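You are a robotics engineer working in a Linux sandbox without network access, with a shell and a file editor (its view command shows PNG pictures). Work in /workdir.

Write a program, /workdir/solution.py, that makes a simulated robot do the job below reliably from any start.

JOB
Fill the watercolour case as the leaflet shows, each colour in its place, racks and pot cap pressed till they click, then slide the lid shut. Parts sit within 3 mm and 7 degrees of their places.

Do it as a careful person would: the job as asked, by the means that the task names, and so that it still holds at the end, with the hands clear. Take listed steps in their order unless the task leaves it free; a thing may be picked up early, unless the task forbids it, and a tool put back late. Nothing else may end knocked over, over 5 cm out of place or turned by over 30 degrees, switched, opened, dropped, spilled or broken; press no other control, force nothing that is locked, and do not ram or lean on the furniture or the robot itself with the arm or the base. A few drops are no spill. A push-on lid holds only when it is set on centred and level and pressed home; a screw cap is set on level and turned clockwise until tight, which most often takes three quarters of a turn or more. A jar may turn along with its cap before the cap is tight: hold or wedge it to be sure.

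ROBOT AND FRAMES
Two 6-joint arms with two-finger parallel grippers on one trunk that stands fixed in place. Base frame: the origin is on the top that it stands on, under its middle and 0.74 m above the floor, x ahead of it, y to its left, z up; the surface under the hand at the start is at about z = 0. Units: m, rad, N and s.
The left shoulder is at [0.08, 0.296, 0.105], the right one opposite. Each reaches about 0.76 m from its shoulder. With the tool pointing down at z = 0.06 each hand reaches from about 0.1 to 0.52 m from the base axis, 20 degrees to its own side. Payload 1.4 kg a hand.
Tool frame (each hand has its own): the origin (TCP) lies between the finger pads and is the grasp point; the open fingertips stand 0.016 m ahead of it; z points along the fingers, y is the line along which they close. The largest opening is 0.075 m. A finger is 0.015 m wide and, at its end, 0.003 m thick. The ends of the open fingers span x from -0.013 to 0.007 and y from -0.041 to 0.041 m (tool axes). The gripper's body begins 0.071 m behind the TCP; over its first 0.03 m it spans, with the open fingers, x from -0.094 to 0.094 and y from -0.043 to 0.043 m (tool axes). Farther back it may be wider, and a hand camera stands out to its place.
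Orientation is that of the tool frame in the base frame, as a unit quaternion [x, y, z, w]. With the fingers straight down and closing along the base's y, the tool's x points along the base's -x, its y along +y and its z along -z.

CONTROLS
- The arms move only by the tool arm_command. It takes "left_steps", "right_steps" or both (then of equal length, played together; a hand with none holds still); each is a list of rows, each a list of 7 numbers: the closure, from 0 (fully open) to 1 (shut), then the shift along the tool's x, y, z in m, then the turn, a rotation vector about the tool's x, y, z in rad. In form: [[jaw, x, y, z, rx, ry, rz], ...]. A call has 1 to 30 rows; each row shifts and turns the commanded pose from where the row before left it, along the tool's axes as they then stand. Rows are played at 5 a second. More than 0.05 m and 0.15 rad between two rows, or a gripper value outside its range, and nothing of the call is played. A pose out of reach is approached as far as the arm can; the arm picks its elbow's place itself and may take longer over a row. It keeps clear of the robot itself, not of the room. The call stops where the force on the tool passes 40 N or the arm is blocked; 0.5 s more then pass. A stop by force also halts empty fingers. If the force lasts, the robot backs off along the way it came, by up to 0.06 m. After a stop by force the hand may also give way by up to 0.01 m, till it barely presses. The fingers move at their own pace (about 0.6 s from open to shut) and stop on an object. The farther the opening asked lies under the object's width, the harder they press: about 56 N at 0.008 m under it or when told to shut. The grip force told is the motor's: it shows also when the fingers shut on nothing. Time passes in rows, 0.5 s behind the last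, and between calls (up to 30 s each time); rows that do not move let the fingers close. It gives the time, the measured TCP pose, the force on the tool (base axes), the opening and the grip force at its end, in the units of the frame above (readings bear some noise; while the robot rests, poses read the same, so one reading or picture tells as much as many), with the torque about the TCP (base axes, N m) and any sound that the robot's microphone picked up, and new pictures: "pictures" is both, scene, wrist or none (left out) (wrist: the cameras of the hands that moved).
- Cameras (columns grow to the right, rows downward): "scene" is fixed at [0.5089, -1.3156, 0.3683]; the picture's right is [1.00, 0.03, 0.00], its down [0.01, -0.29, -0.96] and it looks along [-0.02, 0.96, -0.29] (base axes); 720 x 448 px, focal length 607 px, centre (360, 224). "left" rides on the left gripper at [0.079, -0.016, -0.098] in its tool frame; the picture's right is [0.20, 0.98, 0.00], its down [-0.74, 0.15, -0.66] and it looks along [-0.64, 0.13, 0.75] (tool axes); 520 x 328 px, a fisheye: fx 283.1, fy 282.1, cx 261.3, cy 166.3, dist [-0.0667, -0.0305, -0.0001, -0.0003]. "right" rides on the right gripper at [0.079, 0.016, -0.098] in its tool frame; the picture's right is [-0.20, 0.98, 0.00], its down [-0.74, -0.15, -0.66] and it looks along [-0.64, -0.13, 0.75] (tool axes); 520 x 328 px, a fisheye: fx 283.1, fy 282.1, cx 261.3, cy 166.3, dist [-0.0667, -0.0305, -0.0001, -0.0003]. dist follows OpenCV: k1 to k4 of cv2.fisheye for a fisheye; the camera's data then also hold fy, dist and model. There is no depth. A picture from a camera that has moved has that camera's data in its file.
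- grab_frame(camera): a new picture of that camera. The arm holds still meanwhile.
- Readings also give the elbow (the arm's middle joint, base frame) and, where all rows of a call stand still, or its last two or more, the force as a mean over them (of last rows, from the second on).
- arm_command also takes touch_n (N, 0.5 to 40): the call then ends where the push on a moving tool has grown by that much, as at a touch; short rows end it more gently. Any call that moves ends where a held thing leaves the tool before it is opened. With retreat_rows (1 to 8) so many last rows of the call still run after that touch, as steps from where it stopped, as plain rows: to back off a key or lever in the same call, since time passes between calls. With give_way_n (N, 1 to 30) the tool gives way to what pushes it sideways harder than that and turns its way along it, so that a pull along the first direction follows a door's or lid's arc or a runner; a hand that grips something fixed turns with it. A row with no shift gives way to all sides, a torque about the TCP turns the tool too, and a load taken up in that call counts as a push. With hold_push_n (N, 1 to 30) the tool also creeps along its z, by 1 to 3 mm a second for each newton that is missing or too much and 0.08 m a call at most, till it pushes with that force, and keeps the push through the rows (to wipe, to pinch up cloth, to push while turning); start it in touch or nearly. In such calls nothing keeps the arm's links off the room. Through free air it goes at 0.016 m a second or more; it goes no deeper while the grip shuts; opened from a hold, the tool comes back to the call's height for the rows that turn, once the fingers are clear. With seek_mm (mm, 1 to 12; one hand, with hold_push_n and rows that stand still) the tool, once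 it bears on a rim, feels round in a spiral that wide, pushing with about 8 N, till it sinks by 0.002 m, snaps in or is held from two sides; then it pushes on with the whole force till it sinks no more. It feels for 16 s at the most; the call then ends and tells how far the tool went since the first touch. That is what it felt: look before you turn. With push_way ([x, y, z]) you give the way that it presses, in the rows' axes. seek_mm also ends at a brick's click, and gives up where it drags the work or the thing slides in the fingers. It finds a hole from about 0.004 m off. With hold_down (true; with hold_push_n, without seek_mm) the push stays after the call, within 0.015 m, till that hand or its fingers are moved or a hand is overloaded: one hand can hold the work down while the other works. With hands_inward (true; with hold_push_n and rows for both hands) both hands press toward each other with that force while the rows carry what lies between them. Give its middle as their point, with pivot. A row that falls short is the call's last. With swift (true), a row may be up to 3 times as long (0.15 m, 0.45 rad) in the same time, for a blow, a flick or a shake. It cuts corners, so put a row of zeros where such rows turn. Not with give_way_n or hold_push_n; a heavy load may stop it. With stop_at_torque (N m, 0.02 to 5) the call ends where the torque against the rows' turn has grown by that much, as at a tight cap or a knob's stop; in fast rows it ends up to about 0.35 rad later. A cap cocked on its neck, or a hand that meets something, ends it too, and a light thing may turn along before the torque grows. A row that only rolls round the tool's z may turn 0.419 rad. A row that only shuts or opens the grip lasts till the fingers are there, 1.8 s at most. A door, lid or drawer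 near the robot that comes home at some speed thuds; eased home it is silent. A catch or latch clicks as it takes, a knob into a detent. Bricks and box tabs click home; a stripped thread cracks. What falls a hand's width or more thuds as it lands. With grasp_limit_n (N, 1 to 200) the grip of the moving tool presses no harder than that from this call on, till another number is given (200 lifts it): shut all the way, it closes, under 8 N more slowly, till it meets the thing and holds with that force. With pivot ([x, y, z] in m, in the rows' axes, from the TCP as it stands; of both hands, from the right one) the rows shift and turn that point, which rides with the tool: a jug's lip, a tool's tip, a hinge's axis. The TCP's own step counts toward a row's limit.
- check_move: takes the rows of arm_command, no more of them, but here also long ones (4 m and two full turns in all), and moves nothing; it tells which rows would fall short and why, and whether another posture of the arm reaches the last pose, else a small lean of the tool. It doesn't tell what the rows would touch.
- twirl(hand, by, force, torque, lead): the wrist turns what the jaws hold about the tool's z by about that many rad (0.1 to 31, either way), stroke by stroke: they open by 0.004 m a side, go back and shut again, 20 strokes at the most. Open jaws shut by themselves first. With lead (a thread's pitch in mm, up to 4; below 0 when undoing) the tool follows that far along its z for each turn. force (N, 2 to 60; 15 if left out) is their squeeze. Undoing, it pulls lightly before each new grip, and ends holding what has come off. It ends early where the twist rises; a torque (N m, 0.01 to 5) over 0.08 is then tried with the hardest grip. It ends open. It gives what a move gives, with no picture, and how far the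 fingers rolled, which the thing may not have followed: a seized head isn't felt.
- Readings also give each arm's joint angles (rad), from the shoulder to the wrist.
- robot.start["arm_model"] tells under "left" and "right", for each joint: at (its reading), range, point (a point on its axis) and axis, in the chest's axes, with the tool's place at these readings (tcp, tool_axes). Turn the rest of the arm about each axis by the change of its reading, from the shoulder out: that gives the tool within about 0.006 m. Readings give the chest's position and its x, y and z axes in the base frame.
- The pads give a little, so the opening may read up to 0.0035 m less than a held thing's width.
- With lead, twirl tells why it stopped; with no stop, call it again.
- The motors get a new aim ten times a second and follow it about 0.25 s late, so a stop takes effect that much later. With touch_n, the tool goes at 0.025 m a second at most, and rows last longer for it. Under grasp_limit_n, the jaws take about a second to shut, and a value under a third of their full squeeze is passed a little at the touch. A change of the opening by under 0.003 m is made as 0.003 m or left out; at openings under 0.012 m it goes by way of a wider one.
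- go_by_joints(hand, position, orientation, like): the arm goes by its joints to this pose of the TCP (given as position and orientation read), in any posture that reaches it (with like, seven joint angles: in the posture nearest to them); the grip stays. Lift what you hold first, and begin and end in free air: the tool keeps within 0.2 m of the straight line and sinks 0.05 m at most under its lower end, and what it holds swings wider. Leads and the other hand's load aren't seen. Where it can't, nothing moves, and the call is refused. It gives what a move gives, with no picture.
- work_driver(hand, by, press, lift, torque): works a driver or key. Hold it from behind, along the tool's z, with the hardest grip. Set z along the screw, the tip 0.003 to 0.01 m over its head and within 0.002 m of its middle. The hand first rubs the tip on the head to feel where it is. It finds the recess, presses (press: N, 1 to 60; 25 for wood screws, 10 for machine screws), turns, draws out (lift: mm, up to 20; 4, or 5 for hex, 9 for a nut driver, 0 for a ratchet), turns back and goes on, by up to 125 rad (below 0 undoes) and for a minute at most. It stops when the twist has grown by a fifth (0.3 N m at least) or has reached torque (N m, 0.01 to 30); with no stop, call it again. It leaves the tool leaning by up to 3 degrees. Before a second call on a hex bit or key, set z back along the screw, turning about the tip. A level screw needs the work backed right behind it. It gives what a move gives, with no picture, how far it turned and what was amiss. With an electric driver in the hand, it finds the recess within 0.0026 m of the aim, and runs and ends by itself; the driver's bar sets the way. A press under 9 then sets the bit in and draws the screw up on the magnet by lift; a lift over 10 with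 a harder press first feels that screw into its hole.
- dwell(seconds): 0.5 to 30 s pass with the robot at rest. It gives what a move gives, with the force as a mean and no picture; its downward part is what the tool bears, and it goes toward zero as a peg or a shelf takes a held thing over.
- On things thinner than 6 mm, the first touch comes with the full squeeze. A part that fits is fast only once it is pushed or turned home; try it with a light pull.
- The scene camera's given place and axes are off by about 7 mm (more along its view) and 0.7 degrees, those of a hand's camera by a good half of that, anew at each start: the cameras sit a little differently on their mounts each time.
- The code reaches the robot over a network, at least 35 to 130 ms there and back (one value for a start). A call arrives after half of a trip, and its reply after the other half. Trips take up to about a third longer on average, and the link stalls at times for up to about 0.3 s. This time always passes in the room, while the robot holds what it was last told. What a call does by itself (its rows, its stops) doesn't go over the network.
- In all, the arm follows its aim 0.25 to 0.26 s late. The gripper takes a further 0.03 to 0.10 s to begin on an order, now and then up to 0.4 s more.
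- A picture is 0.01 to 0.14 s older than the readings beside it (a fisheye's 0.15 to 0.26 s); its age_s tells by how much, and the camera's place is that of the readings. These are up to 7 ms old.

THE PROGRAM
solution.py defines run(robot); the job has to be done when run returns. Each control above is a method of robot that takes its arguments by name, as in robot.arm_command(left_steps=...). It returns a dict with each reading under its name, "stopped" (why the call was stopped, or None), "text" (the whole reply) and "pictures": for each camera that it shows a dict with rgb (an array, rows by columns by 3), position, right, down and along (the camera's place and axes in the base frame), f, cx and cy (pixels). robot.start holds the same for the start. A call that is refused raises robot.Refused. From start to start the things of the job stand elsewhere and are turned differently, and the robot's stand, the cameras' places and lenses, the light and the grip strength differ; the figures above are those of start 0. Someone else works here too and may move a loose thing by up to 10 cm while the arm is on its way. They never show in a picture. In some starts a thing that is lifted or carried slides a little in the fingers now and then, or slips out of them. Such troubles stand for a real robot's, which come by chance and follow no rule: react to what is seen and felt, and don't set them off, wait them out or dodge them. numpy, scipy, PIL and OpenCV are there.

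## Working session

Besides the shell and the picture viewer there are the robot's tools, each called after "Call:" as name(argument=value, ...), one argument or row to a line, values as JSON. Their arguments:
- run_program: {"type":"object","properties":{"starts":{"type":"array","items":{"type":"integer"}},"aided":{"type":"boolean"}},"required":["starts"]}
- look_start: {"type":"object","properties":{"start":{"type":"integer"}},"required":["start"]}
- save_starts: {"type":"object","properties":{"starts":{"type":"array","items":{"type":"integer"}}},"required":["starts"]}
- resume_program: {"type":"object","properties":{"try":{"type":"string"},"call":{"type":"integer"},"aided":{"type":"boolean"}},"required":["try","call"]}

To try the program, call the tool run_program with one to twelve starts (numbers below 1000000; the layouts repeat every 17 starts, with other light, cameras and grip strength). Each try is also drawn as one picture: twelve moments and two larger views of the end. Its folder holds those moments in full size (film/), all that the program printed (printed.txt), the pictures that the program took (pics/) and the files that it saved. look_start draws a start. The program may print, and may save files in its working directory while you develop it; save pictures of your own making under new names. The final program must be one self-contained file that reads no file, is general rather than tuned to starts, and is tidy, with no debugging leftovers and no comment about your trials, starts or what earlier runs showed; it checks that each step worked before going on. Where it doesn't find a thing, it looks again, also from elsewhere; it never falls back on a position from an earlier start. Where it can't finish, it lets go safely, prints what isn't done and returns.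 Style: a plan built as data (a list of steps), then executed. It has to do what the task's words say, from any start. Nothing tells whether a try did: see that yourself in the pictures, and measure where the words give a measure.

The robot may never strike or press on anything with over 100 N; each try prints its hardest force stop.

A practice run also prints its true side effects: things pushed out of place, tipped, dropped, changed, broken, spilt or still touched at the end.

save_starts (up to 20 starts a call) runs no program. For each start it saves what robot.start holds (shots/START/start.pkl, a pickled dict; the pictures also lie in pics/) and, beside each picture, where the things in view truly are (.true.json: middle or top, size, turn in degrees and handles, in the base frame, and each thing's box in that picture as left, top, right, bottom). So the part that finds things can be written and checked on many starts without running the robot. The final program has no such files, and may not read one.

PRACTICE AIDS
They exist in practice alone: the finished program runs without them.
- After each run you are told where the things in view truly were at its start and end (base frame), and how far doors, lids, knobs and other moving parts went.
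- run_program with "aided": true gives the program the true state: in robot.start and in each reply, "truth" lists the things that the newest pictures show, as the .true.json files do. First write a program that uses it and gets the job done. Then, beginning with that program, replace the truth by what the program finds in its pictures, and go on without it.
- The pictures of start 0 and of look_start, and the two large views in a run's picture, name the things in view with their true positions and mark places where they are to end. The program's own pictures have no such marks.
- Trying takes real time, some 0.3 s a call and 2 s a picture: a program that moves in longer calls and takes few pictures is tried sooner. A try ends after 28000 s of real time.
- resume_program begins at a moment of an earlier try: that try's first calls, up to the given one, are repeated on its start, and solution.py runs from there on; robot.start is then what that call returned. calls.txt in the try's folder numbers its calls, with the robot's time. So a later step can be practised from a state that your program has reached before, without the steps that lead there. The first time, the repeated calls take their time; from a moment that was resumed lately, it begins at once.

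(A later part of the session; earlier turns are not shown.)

```bash
cd /workdir && cat cr.py; cat ev.sh; cat tr.sh
```

```text
# cr.py RUN cols scale n1 n2 ... : sheet of chosen pictures (nearest numbers)
import sys,glob,os,cv2,numpy as np
r,c,s=sys.argv[1],int(sys.argv[2]),float(sys.argv[3])
d=sorted(glob.glob('/workdir/runs/%s*'%r))[0]
ps=sorted((int(os.path.basename(p).split('_')[0]),p) for p in glob.glob(d+'/pics/*.png') if 'scene' not in p)
ims=[]
for k in map(int,sys.argv[4:]):
    n,p=min(ps,key=lambda x:abs(x[0]-k))
    im=cv2.resize((255*(cv2.imread(p)/255.)**.8).astype(np.uint8),None,fx=s,fy=s,interpolation=cv2.INTER_AREA if s<1 else cv2.INTER_CUBIC); cv2.putText(im,str(n),(4,16),0,.55,(0,255,255),2); ims.append(im)
ims+=[0*ims[0]]*(-len(ims)%c)
cv2.imwrite('/workdir/pics/a.png',np.vstack([np.hstack(ims[k:k+c]) for k in range(0,len(ims),c)]))
#!/bin/bash
# ev.sh RUN from to : the notes that matter
awk -v a=$2 -v b=$3 '$1>=a && $1<=b' /workdir/runs/$1/notes.txt | grep -v "relocate\|find_box\| case [01]\|miss\|settle\|EXC $\|  >>\| touch \| put \[\| feel:\|mouth\| ways \| sweeps\| open N\| down \[" | sed 's/np.float64//g; s/ None//g; s/\x27//g' | cut -c1-${W:-135}
#!/bin/bash
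# tr.sh RUN [lines]: the notes before each trouble
grep -v "relocate\|find_box\|EXC\|stops so far: [0-9]*\(, the hardest at 4[0-9] N\)\?$\|^[0-9]* case 0\|settle\|  colour" runs/$1/notes.txt | sed 's/np.float64//g; s/stops so far: [0-9]*\(, the hardest at 4[0-9] N\)\? | //; s/; the commanded pose is now the measured one//; s/approached as far as the arm can: //; s/ (the readings are from after the stop)//; s/the force on the tool passed its limit/FORCE/; s/the right arm was held up: //' | grep -B${2:-4} "TROUBLE.*$3" | grep -v "STEP" | cut -c1-${W:-140}
```

```bash
cd /workdir && cat > t199.py <<'E'
import glob,os,cv2,numpy as np,sys
ims=[]
for s in sys.argv[1:]:
    d=glob.glob('runs/095_start%s*'%s)[0]
    ps=sorted((int(os.path.basename(p).split('_')[0]),p) for p in glob.glob(d+'/pics/*.png') if 'scene' not in p)
    ps=ps[-75:]
    best=[]
    for k,(n,p) in enumerate(ps):
        im=cv2.imread(p); h=cv2.cvtColor(cv2.GaussianBlur(im,(5,5),0),cv2.COLOR_BGR2HSV)
        m=(h[...,1]>110)&(h[...,2]>50)
        hist=np.histogram(h[...,0][m],bins=18,range=(0,180))[0]
        best.append((np.log1p(hist/40.).sum()*(1+.004*k),n,p))
    sc,n,p=max(best)
    im=(255*(cv2.imread(p)/255.)**.8).astype(np.uint8); cv2.putText(im,'%s #%d'%(s,n),(4,16),0,.55,(0,255,255),2); ims.append(im)
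ims+=[0*ims[0]]*(-len(ims)%3)
cv2.imwrite('pics/a.png',np.vstack([np.hstack(ims[k:k+3]) for k in range(0,len(ims),3)]))
E
timeout 120 python3 t199.py 276 277 279 280 281 282 283 284 285
```

```text
(no output)
```

View /workdir/pics/a.png

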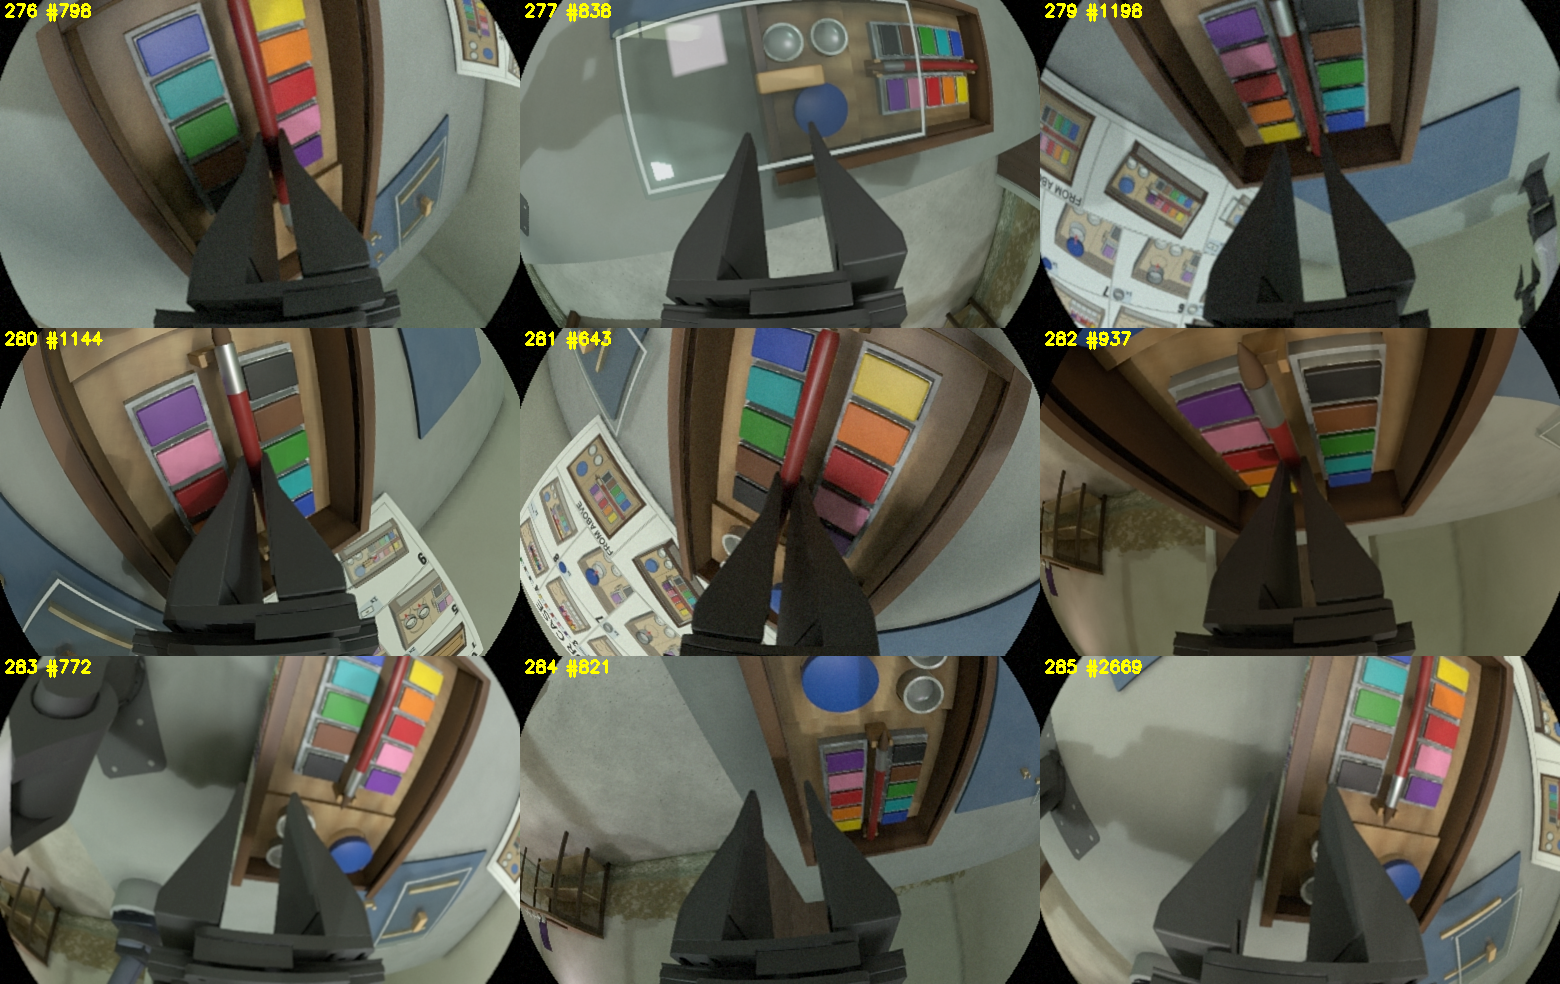

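```bash
cd /workdir && cat > t200.py <<'E'
import glob,os,cv2,numpy as np,sys
ims=[]
for s in sys.argv[1:]:
    d=glob.glob('runs/095_start%s*'%s)[0]
    ps=sorted((int(os.path.basename(p).split('_')[0]),p) for p in glob.glob(d+'/pics/*.png') if 'scene' not in p)
    ps=ps[-14:]
    best=[]
    for k,(n,p) in enumerate(ps):
        im=cv2.imread(p); h=cv2.cvtColor(cv2.GaussianBlur(im,(5,5),0),cv2.COLOR_BGR2HSV)
        m=(h[...,1]>100)&(h[...,2]>50)
        hist=np.histogram(h[...,0][m],bins=18,range=(0,180))[0]
        blue=((h[...,0]>105)&(h[...,0]<122)&(h[...,1]>120)).sum()
        best.append((np.log1p(np.minimum(hist,200)/20.).sum()+3*np.log1p(min(blue,2500)/200.),n,p))
    sc,n,p=max(best)
    im=(255*(cv2.imread(p)/255.)**.8).astype(np.uint8); cv2.putText(im,'%s #%d'%(s,n),(4,16),0,.55,(0,255,255),2); ims.append(im)
ims+=[0*ims[0]]*(-len(ims)%3)
cv2.imwrite('pics/b.png',np.vstack([np.hstack(ims[k:k+3]) for k in range(0,len(ims),3)]))
E
timeout 120 python3 t200.py 274 275 276 277 278 279 280 281 282 283 284 285; for s in 274 275 276 277 278 279 280 281 282 283 284 285; do echo "== $s"; cat runs/095_start$s/printed.txt | cut -c1-150; done
```

```text
== 274
The case is filled and shut.
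== 275
green pan: the pan is not where it was
lid: the right arm was held up: stopped in row 7 (right hand): the held thing left the tool; the commanded pose is now the measured one
The case is filled and shut.
== 276
pot cap: the pot cap is not to be seen in its seat
The case is filled and shut.
== 277
outer well: the right arm was held up: stopped in row 9 (right hand): the held thing left the tool; the commanded pose is now the measured one
The case is filled and shut.
== 278
yellow pan: the yellow pan would not go in
yellow pan: the yellow pan would not go in
yellow pan: the yellow pan would not go in
orange pan: the orange pan would not go in
red pan: the red pan would not go in
red pan: the red pan would not go in
pink pan: the pink pan is not to be seen in its seat
pink pan: the pan is not where it was
pink pan: the pan is not pink
check the warm row: the pink pan has been knocked out of its cell
pink pan: the pan was not gripped
pink pan: the pan is not where it was
pink pan: the pan was not gripped
pink pan: the pan was not gripped
pink pan: the pan is not where it was
teal pan: the teal pan is not to be seen in its seat
teal pan: the pan was not gripped
black pan: the black pan would not go in
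check the cool row: the teal pan has been knocked out of its cell
pot cap: the cap is not where it was
pot cap: the cap is not where it was
pot cap: the cap is not where it was
pot cap: the cap is not where it was
pot cap: the cap is not where it was
pot cap: the cap is not where it was
pot cap: the cap is not where it was
pot cap: the cap is not where it was
The case is filled and shut.
== 279
yellow pan: the pan is not where it was
outer well: the right arm fell short
outer well: the right arm was held up: stopped in row 11 (right hand): the held thing left the tool; the commanded pose is now the measured one
brush: the brush would not line up with its forks
The case is filled and shut.
== 280
warm rack: the rack is not where it was
warm rack: the warm rack would not go in
yellow pan: the yellow pan is out of reach
The case is filled and shut.
== 281
The case is filled and shut.
== 282
green pan: the pan is not where it was
brown pan: the pan is not where it was
black pan: the pan is not where it was
pot cap: the cap is not where it was
The case is filled and shut.
== 283
pot: the right arm was held up: stopped in row 4 (right hand): the held thing left the tool; the commanded pose is now the measured one
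The case is filled and shut.
== 284
orange pan: the orange pan would not go in
The case is filled and shut.
== 285
blue pan: the pan is not where it was
brush: the brush is not to be seen in its seat
brush: the case is not where it was
brush: the brush was not found
brush: the brush was not found
brush: the brush was not found
brush: the brush was not found
brush: the brush was not found
brush: the brush was not found
brush: the brush is not where it was
brush: the brush was not found
The case is filled and shut.
```

View /workdir/pics/b.png

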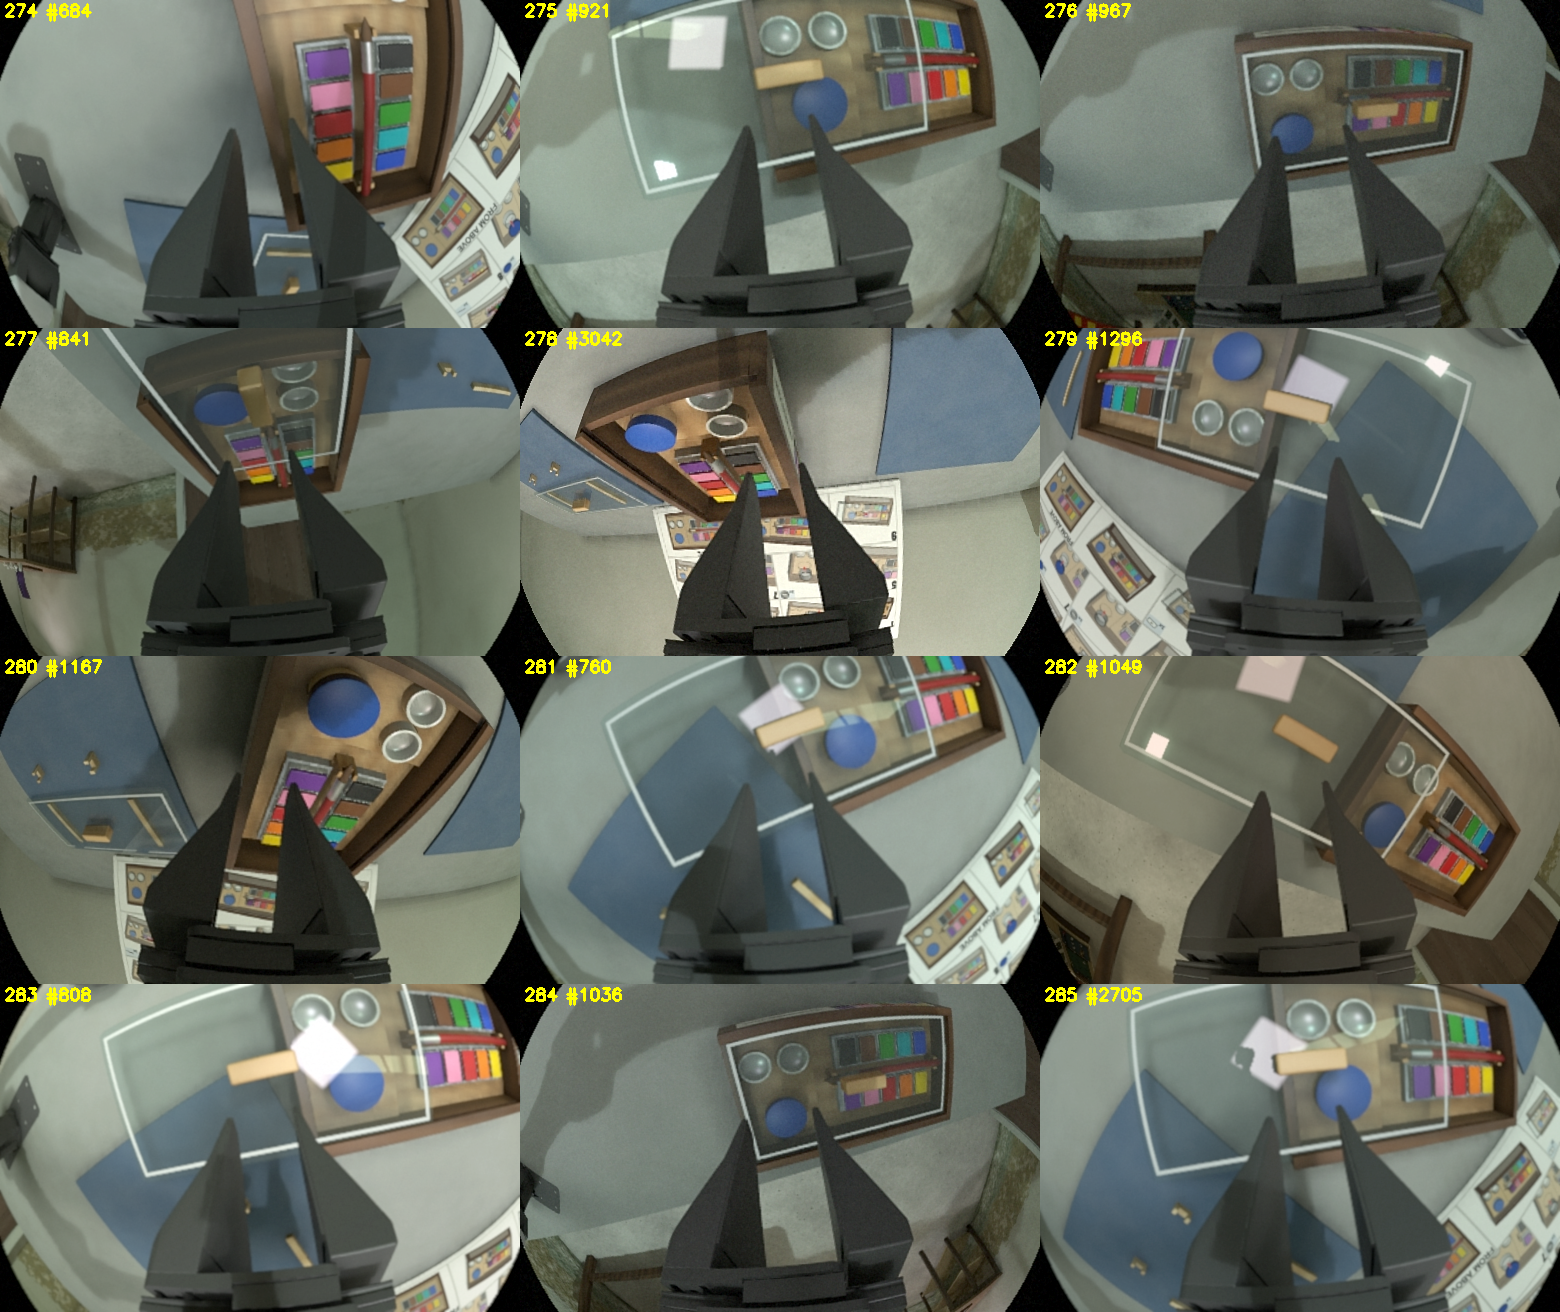

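Call:
run_program(
  starts=[286,287,288,289,290],
  aided=false,
)

```text
start 286: the program ran to its end; ended at 2051 s after 1223 calls; force stops 0; side effects: none; picture: runs/096_start286/film.png
truly, at the start (base frame, m): watercolour case middle [0.273, -0.245, 0.026], turned -16.0 degrees; paint pan middle [0.267, -0.037, 0.013], turned 38.0 degrees; paint pan middle [0.497, -0.071, 0.013], turned -32.0 degrees; paint pan middle [0.132, -0.061, 0.007], turned 94.0 degrees; paint pan middle [0.373, 0.124, 0.013], turned 2.0 degrees; paint pan middle [0.127, -0.01, 0.007], turned -64.0 degrees; paint pan middle [0.439, 0.17, 0.01], turned -91.0 degrees; paint pan middle [0.079, 0.079, 0.007], turned -9.0 degrees; paint pan middle [0.321, -0.087, 0.013], turned 30.0 degrees; paint pan middle [0.211, 0.142, 0.013], turned -151.0 degrees; paint pan middle [0.325, 0.169, 0.011], turned 11.0 degrees; mixing well middle [0.15, -0.616, 0.009], turned 53.0 degrees; mixing well middle [0.104, -0.534, 0.009], turned -87.0 degrees; rinsing pot middle [0.249, -0.533, 0.018], turned 110.0 degrees; travel brush middle [0.311, -0.583, 0.018], turned -90.0 degrees; sliding lid middle [0.49, -0.653, 0.023], turned 179.0 degrees
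truly, at the end (base frame, m): watercolour case middle [0.259, -0.255, 0.026], turned -95.0 degrees; paint pan middle [0.293, -0.167, 0.021], turned -95.0 degrees; paint pan middle [0.291, -0.191, 0.021], turned 85.0 degrees; paint pan middle [0.29, -0.215, 0.021], turned -95.0 degrees; paint pan middle [0.287, -0.239, 0.021], turned -95.0 degrees; paint pan middle [0.285, -0.263, 0.021], turned 85.0 degrees; paint pan middle [0.242, -0.162, 0.021], turned 86.0 degrees; paint pan middle [0.24, -0.187, 0.021], turned -95.0 degrees; paint pan middle [0.238, -0.211, 0.021], turned -95.0 degrees; paint pan middle [0.236, -0.234, 0.021], turned 85.0 degrees; paint pan middle [0.234, -0.259, 0.021], turned 85.0 degrees; travel brush middle [0.264, -0.214, 0.031], turned -95.0 degrees; sliding lid middle [0.259, -0.258, 0.053], turned 85.0 degrees; pan rack middle [0.237, -0.211, 0.015], turned -95.0 degrees; pan rack middle [0.289, -0.215, 0.015], turned 85.0 degrees; pot cap middle [0.28, -0.34, 0.035], turned 4.0 degrees
warm rack: the right arm was held up: stopped in row 10 (right hand): the held thing left the tool; the commanded pose is now the measured one
orange pan: the pan is not where it was
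check the cool row: the brown pan has been knocked out of its cell
brown pan: the right arm was held up: stopped in row 2 (right hand): the held thing left the tool; the commanded pose is now the measured one
brown pan: the pan is not where it was
brown pan: the pan is not where it was
brown pan: the brown pan was not found
The case is filled and shut.

start 287: the program ran to its end; ended at 1789 s after 1013 calls; force stops 0; side effects: none; picture: runs/096_start287/film.png
truly, at the start (base frame, m): watercolour case middle [0.427, -0.301, 0.026], turned 67.0 degrees; paint pan middle [0.185, -0.189, 0.013], turned -172.0 degrees; paint pan middle [0.378, -0.092, 0.013], turned 148.0 degrees; paint pan middle [0.024, -0.084, 0.01], turned 15.0 degrees; paint pan middle [0.35, -0.137, 0.013], turned 18.0 degrees; paint pan middle [0.125, -0.253, 0.007], turned 76.0 degrees; paint pan middle [0.249, -0.068, 0.013], turned 154.0 degrees; paint pan middle [0.122, -0.181, 0.013], turned 162.0 degrees; paint pan middle [0.362, 0.018, 0.011], turned 142.0 degrees; paint pan middle [0.267, -0.2, 0.013], turned -28.0 degrees; paint pan middle [0.172, -0.066, 0.013], turned -3.0 degrees; mixing well middle [0.436, -0.719, 0.009], turned -132.0 degrees; mixing well middle [0.603, -0.687, 0.012], turned 79.0 degrees; rinsing pot middle [0.464, -0.63, 0.012], turned 143.0 degrees; travel brush middle [0.621, -0.54, 0.018], turned -45.0 degrees; sliding lid middle [0.793, -0.474, 0.024], turned 16.0 degrees
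truly, at the end (base frame, m): watercolour case middle [0.437, -0.713, 0.026], turned 127.0 degrees; paint pan middle [0.471, -0.8, 0.021], turned -53.0 degrees; paint pan middle [0.456, -0.781, 0.021], turned -53.0 degrees; paint pan middle [0.442, -0.761, 0.021], turned -53.0 degrees; paint pan middle [0.427, -0.742, 0.021], turned 127.0 degrees; paint pan middle [0.413, -0.723, 0.021], turned 127.0 degrees; paint pan middle [0.513, -0.768, 0.021], turned -52.0 degrees; paint pan middle [0.498, -0.749, 0.021], turned 128.0 degrees; paint pan middle [0.483, -0.73, 0.021], turned -52.0 degrees; paint pan middle [0.468, -0.711, 0.021], turned -52.0 degrees; paint pan middle [0.454, -0.692, 0.021], turned -52.0 degrees; mixing well middle [0.422, -0.643, 0.021], turned 94.0 degrees; mixing well middle [0.399, -0.613, 0.021], turned -109.0 degrees; rinsing pot middle [0.365, -0.663, 0.024], turned 45.0 degrees; travel brush middle [0.462, -0.746, 0.031], turned 128.0 degrees; sliding lid middle [0.435, -0.709, 0.053], turned -53.0 degrees
red pan: the pan is not where it was
teal pan: the teal pan is not to be seen in its seat
check the cool row: the teal pan has been knocked out of its cell
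inner well: the right arm was held up: stopped in row 1 (right hand): the held thing left the tool; the commanded pose is now the measured one
The case is filled and shut.

start 288: the program ran to its end; ended at 1725 s after 921 calls; force stops 0; side effects: none; picture: runs/096_start288/film.png
truly, at the start (base frame, m): watercolour case middle [0.316, -0.392, 0.026], turned 50.0 degrees; paint pan middle [0.174, -0.298, 0.007], turned -163.0 degrees; paint pan middle [0.268, 0.035, 0.013], turned -88.0 degrees; paint pan middle [0.134, -0.03, 0.013], turned -45.0 degrees; paint pan middle [0.12, -0.11, 0.013], turned 121.0 degrees; paint pan middle [0.246, 0.137, 0.007], turned -131.0 degrees; paint pan middle [0.064, -0.153, 0.007], turned 44.0 degrees; paint pan middle [0.221, -0.116, 0.013], turned 57.0 degrees; paint pan middle [0.16, -0.197, 0.013], turned 66.0 degrees; paint pan middle [0.34, -0.163, 0.012], turned -176.0 degrees; mixing well middle [0.705, -0.644, 0.012], turned 60.0 degrees; mixing well middle [0.583, -0.551, 0.015], turned -174.0 degrees; rinsing pot middle [0.505, -0.584, 0.016], turned 42.0 degrees; travel brush middle [0.622, -0.533, 0.018], turned -46.0 degrees; sliding lid middle [0.7, -0.457, 0.025], turned -46.0 degrees; pan rack middle [0.363, -0.045, 0.011], turned 145.0 degrees
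truly, at the end (base frame, m): watercolour case middle [0.427, -0.688, 0.026], turned 132.0 degrees; paint pan middle [0.469, -0.772, 0.021], turned 133.0 degrees; paint pan middle [0.452, -0.754, 0.021], turned -47.0 degrees; paint pan middle [0.436, -0.737, 0.021], turned 133.0 degrees; paint pan middle [0.42, -0.719, 0.021], turned -47.0 degrees; paint pan middle [0.404, -0.701, 0.021], turned 133.0 degrees; paint pan middle [0.507, -0.737, 0.021], turned -47.0 degrees; paint pan middle [0.491, -0.719, 0.021], turned 133.0 degrees; paint pan middle [0.474, -0.702, 0.021], turned 133.0 degrees; paint pan middle [0.458, -0.684, 0.021], turned 133.0 degrees; paint pan middle [0.442, -0.666, 0.021], turned -47.0 degrees; mixing well middle [0.381, -0.592, 0.021], turned 143.0 degrees; mixing well middle [0.406, -0.62, 0.021], turned -7.0 degrees; rinsing pot middle [0.351, -0.645, 0.024], turned 166.0 degrees; travel brush middle [0.455, -0.718, 0.031], turned 132.0 degrees; sliding lid middle [0.425, -0.685, 0.053], turned -48.0 degrees
pot: the pot is not where it was
pot cap: the hand did not get to the cap
The case is filled and shut.

start 289: the program ran to its end; ended at 1560 s after 889 calls; force stops 0; side effects: none; picture: runs/096_start289/film.png
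truly, at the start (base frame, m): watercolour case middle [0.394, -0.317, 0.026], turned 71.0 degrees; paint pan middle [0.171, -0.229, 0.013], turned 55.0 degrees; paint pan middle [0.207, -0.104, 0.013], turned -45.0 degrees; paint pan middle [0.051, -0.128, 0.012], turned -8.0 degrees; paint pan middle [0.194, -0.061, 0.013], turned 137.0 degrees; paint pan middle [0.209, -0.199, 0.013], turned -113.0 degrees; paint pan middle [0.206, 0.014, 0.013], turned 133.0 degrees; paint pan middle [0.161, -0.294, 0.007], turned -25.0 degrees; paint pan middle [0.255, 0.076, 0.013], turned 75.0 degrees; paint pan middle [0.109, -0.178, 0.013], turned -159.0 degrees; paint pan middle [0.156, -0.003, 0.013], turned -171.0 degrees; mixing well middle [0.504, -0.503, 0.015], turned -45.0 degrees; mixing well middle [0.708, -0.622, 0.015], turned 32.0 degrees; rinsing pot middle [0.52, -0.76, 0.012], turned -139.0 degrees; travel brush middle [0.621, -0.54, 0.018], turned -45.0 degrees; sliding lid middle [0.698, -0.462, 0.025], turned -45.0 degrees
truly, at the end (base frame, m): watercolour case middle [0.425, -0.699, 0.026], turned 129.0 degrees; paint pan middle [0.461, -0.786, 0.021], turned 129.0 degrees; paint pan middle [0.446, -0.767, 0.021], turned -51.0 degrees; paint pan middle [0.431, -0.749, 0.021], turned -51.0 degrees; paint pan middle [0.416, -0.729, 0.021], turned 129.0 degrees; paint pan middle [0.401, -0.711, 0.021], turned 129.0 degrees; paint pan middle [0.502, -0.753, 0.021], turned 129.0 degrees; paint pan middle [0.487, -0.734, 0.021], turned -51.0 degrees; paint pan middle [0.471, -0.716, 0.021], turned 129.0 degrees; paint pan middle [0.457, -0.697, 0.021], turned -51.0 degrees; paint pan middle [0.441, -0.678, 0.021], turned -52.0 degrees; mixing well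 middle [0.407, -0.631, 0.021], turned -5.0 degrees; mixing well middle [0.384, -0.601, 0.021], turned -98.0 degrees; rinsing pot middle [0.351, -0.653, 0.024], turned -41.0 degrees; travel brush middle [0.451, -0.731, 0.031], turned 129.0 degrees; sliding lid middle [0.423, -0.696, 0.053], turned -51.0 degrees
The case is filled and shut.

start 290: the program ran to its end; ended at 2537 s after 1371 calls; force stops 0; side effects: none; picture: runs/096_start290/film.png
truly, at the start (base frame, m): watercolour case middle [0.386, -0.365, 0.026], turned 29.0 degrees; paint pan middle [0.141, -0.054, 0.013], turned 134.0 degrees; paint pan middle [0.401, -0.018, 0.011], turned 112.0 degrees; paint pan middle [0.174, -0.086, 0.013], turned -141.0 degrees; paint pan middle [0.384, -0.127, 0.01], turned 61.0 degrees; paint pan middle [0.11, -0.178, 0.013], turned -142.0 degrees; paint pan middle [0.319, 0.061, 0.01], turned 45.0 degrees; paint pan middle [0.245, 0.094, 0.013], turned -80.0 degrees; paint pan middle [0.116, -0.361, 0.007], turned -34.0 degrees; paint pan middle [0.338, -0.147, 0.013], turned -176.0 degrees; mixing well middle [0.441, -0.592, 0.009], turned -121.0 degrees; mixing well middle [0.703, -0.658, 0.012], turned 138.0 degrees; rinsing pot middle [0.454, -0.706, 0.012], turned 125.0 degrees; travel brush middle [0.621, -0.54, 0.018], turned -45.0 degrees; sliding lid middle [0.741, -0.525, 0.025], turned 136.0 degrees; pan rack middle [0.308, -0.004, 0.011], turned -45.0 degrees
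truly, at the end (base frame, m): watercolour case middle [0.452, -0.696, 0.026], turned 136.0 degrees; paint pan middle [0.5, -0.777, 0.021], turned 136.0 degrees; paint pan middle [0.482, -0.761, 0.021], turned 136.0 degrees; paint pan middle [0.465, -0.745, 0.021], turned -44.0 degrees; paint pan middle [0.448, -0.728, 0.021], turned 136.0 degrees; paint pan middle [0.43, -0.711, 0.021], turned -44.0 degrees; paint pan middle [0.536, -0.739, 0.021], turned 137.0 degrees; paint pan middle [0.518, -0.723, 0.021], turned -43.0 degrees; paint pan middle [0.5, -0.706, 0.021], turned -43.0 degrees; paint pan middle [0.483, -0.69, 0.021], turned 137.0 degrees; paint pan middle [0.466, -0.673, 0.021], turned -44.0 degrees; mixing well middle [0.427, -0.63, 0.021], turned 2.0 degrees; mixing well middle [0.4, -0.604, 0.021], turned 31.0 degrees; rinsing pot middle [0.374, -0.659, 0.024], turned -164.0 degrees; travel brush middle [0.482, -0.725, 0.031], turned 137.0 degrees; sliding lid middle [0.449, -0.695, 0.053], turned 136.0 degrees
inner well: the inner well is not to be seen in its seat
inner well: the inner well is not to be seen in its seat
outer well: the board was not gripped
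outer well: the right arm can't reach
lid: the lid would not enter its grooves
The case is filled and shut.
```

```bash
cd /workdir && cat > t201.py <<'E'
import numpy as np
D={286:((259,-255,-95),[(293,-167),(291,-191),(290,-215),(287,-239),(285,-263),(242,-162),(240,-187),(238,-211),(236,-234),(234,-259)],dict(brush=(264,-214),lid=(259,-258),rack1=(237,-211),rack2=(289,-215),cap=(280,-340))),
287:((437,-713,127),[(471,-800),(456,-781),(442,-761),(427,-742),(413,-723),(513,-768),(498,-749),(483,-730),(468,-711),(454,-692)],dict(w1=(422,-643),w2=(399,-613),pot=(365,-663),brush=(462,-746),lid=(435,-709))),
288:((427,-688,132),[(469,-772),(452,-754),(436,-737),(420,-719),(404,-701),(507,-737),(491,-719),(474,-702),(458,-684),(442,-666)],dict(w2=(381,-592),w1=(406,-620),pot=(351,-645),brush=(455,-718),lid=(425,-685))),
289:((425,-699,129),[(461,-786),(446,-767),(431,-749),(416,-729),(401,-711),(502,-753),(487,-734),(471,-716),(457,-697),(441,-678)],dict(w1=(407,-631),w2=(384,-601),pot=(351,-653),brush=(451,-731),lid=(423,-696))),
290:((452,-696,136),[(500,-777),(482,-761),(465,-745),(448,-728),(430,-711),(536,-739),(518,-723),(500,-706),(483,-690),(466,-673)],dict(w1=(427,-630),w2=(400,-604),pot=(374,-659),brush=(482,-725),lid=(449,-695)))}
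N=dict(brush=(-41.3,0),lid=(3.5,0),rack1=(-41.7,-26),rack2=(-41.7,26),cap=(83,28),pot=(83,28),w1=(64,-30),w2=(102,-30))
for s,((x,y,a),pans,o) in D.items():
    a=np.radians(a);R=np.array([[np.cos(a),np.sin(a)],[-np.sin(a),np.cos(a)]]);f=lambda p:R@(np.array(p)-(x,y))
    seats=[(-41.7+24*(k-2),sy) for sy in(26,-26) for k in range(5)]
    print(s,'worst pan %.1f'%max(np.linalg.norm(f(p)-q) for p,q in zip(pans,seats)),{k:round(float(np.linalg.norm(f(p)-N[k])),1) for k,p in o.items()})
E
python3 t201.py; sed -i 's/095_start/096_start/' t199.py t200.py; timeout 100 python3 t199.py 286 287 288 289 290; timeout 100 python3 t200.py 286 287 288 289 290; python3 -c "
import cv2,numpy as np
cv2.imwrite('pics/c.png',np.vstack([cv2.imread('pics/a.png'),cv2.imread('pics/b.png')]))"; cmp solution.py runs/096_start286/solution.py && cmp solution.py bak/21_final.py && echo same
```

```text
286 worst pan 1.8 {'brush': 1.4, 'lid': 0.6, 'rack1': 0.3, 'rack2': 0.9, 'cap': 0.4}
287 worst pan 1.6 {'w1': 0.9, 'w2': 0.8, 'pot': 0.6, 'brush': 0.1, 'lid': 1.2}
288 worst pan 1.3 {'w2': 0.1, 'w1': 0.6, 'pot': 0.4, 'brush': 0.8, 'lid': 0.5}
289 worst pan 1.2 {'w1': 1.2, 'w2': 0.2, 'pot': 0.9, 'brush': 0.1, 'lid': 0.3}
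290 worst pan 1.7 {'w1': 0.2, 'w2': 0.7, 'pot': 1.3, 'brush': 0.4, 'lid': 1.5}
same
```

View /workdir/pics/c.png

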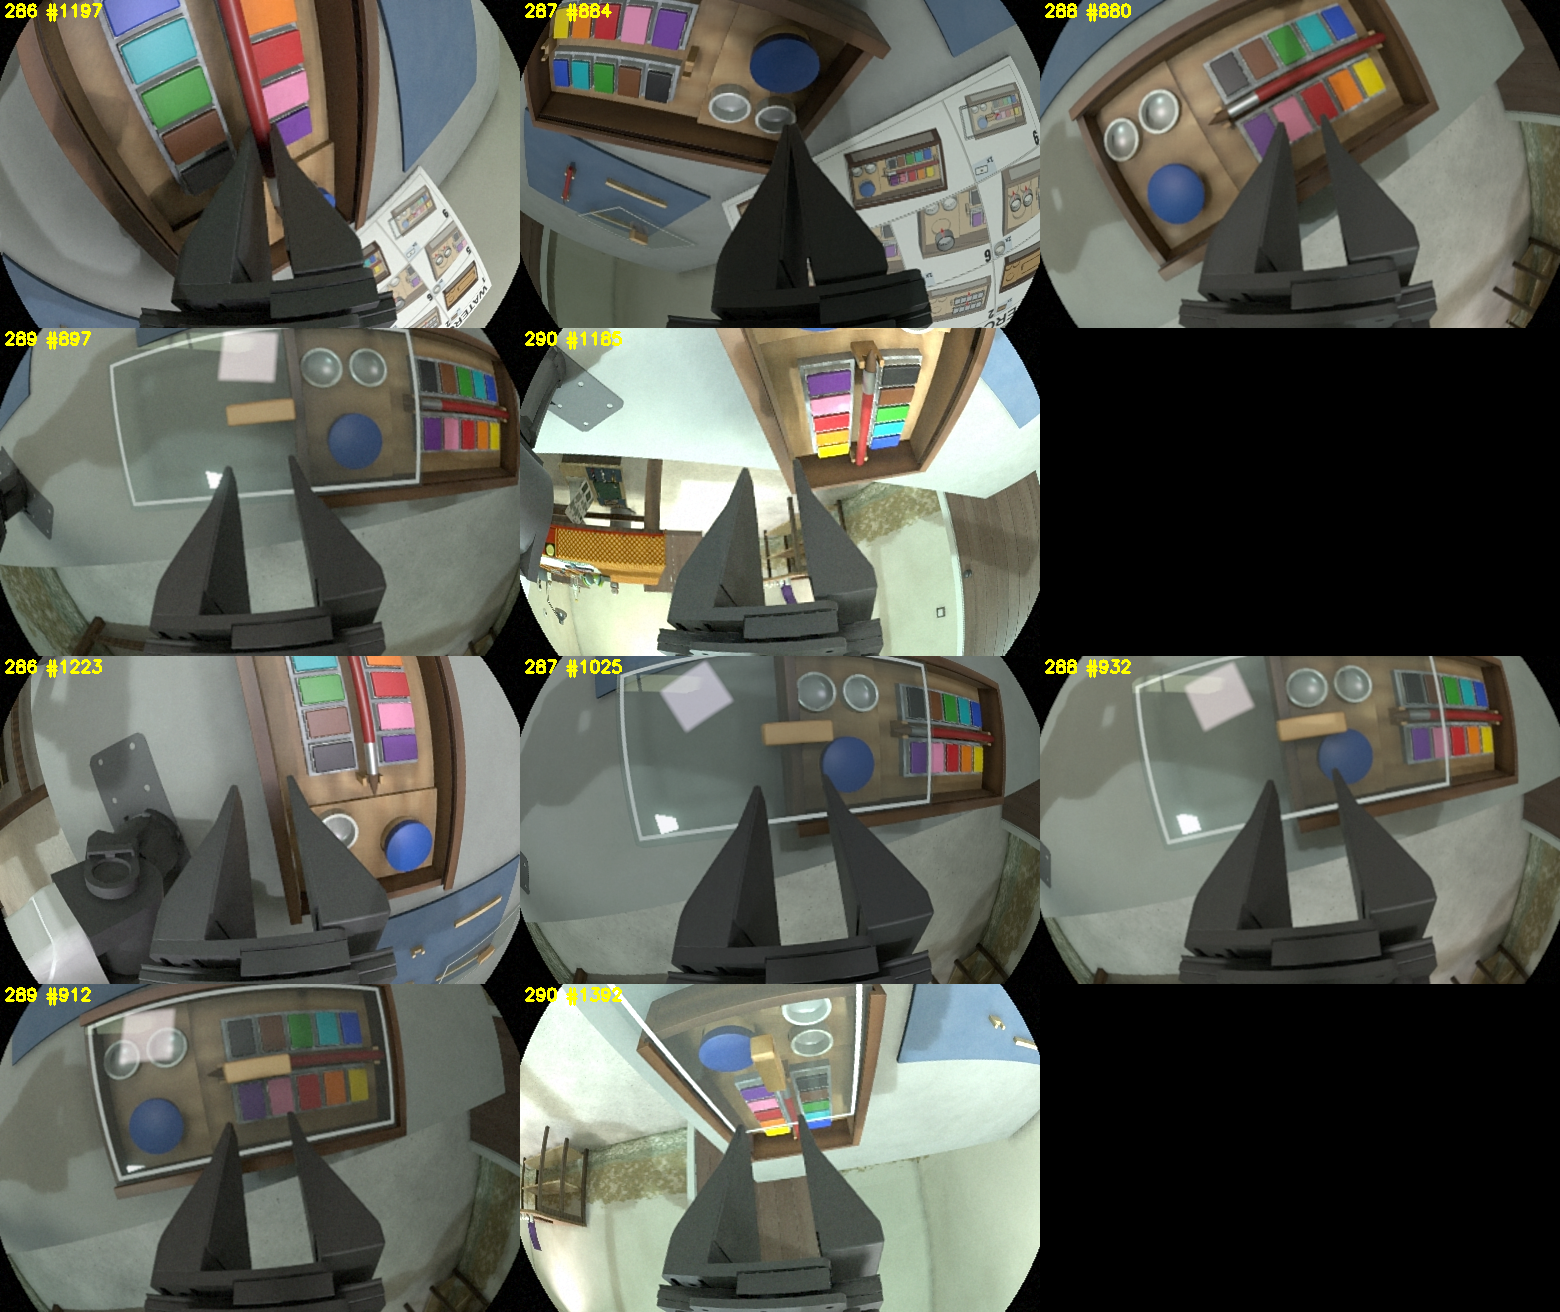

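```bash
cd /workdir && ls runs/096_start286/pics | grep png | grep -v scene | sort -n | tail -48 | tr '\n' ' '; timeout 60 python3 sh.py 096_start286 1120 1300 6 0.55 1
```

```text
1069_right.png 1072_right.png 1075_right.png 1078_right.png 1081_right.png 1084_right.png 1087_right.png 1090_right.png 1096_right.png 1103_right.png 1106_right.png 1111_right.png 1114_right.png 1120_right.png 1127_right.png 1130_right.png 1133_right.png 1136_right.png 1142_right.png 1149_right.png 1152_right.png 1155_right.png 1158_right.png 1165_right.png 1173_right.png 1176_right.png 1179_right.png 1187_right.png 1195_right.png 1197_right.png 1201_right.png 1208_right.png 1212_right.png 1215_right.png 1223_right.png 1226_right.png 1228_right.png 1234_right.png 1241_right.png 1244_right.png 1246_right.png 1251_right.png 1253_right.png 1272_right.png 1275_right.png 1278_right.png 1280_right.png 1288_right.png [1120, 1127, 1130, 1133, 1136, 1142, 1149, 1152, 1155, 1158, 1165, 1173, 1176, 1179, 1187, 1195, 1197, 1201, 1208, 1212, 1215, 1223, 1226, 1228, 1234, 1241, 1244, 1246, 1251, 1253, 1272, 1275, 1278, 1280, 1288]
```

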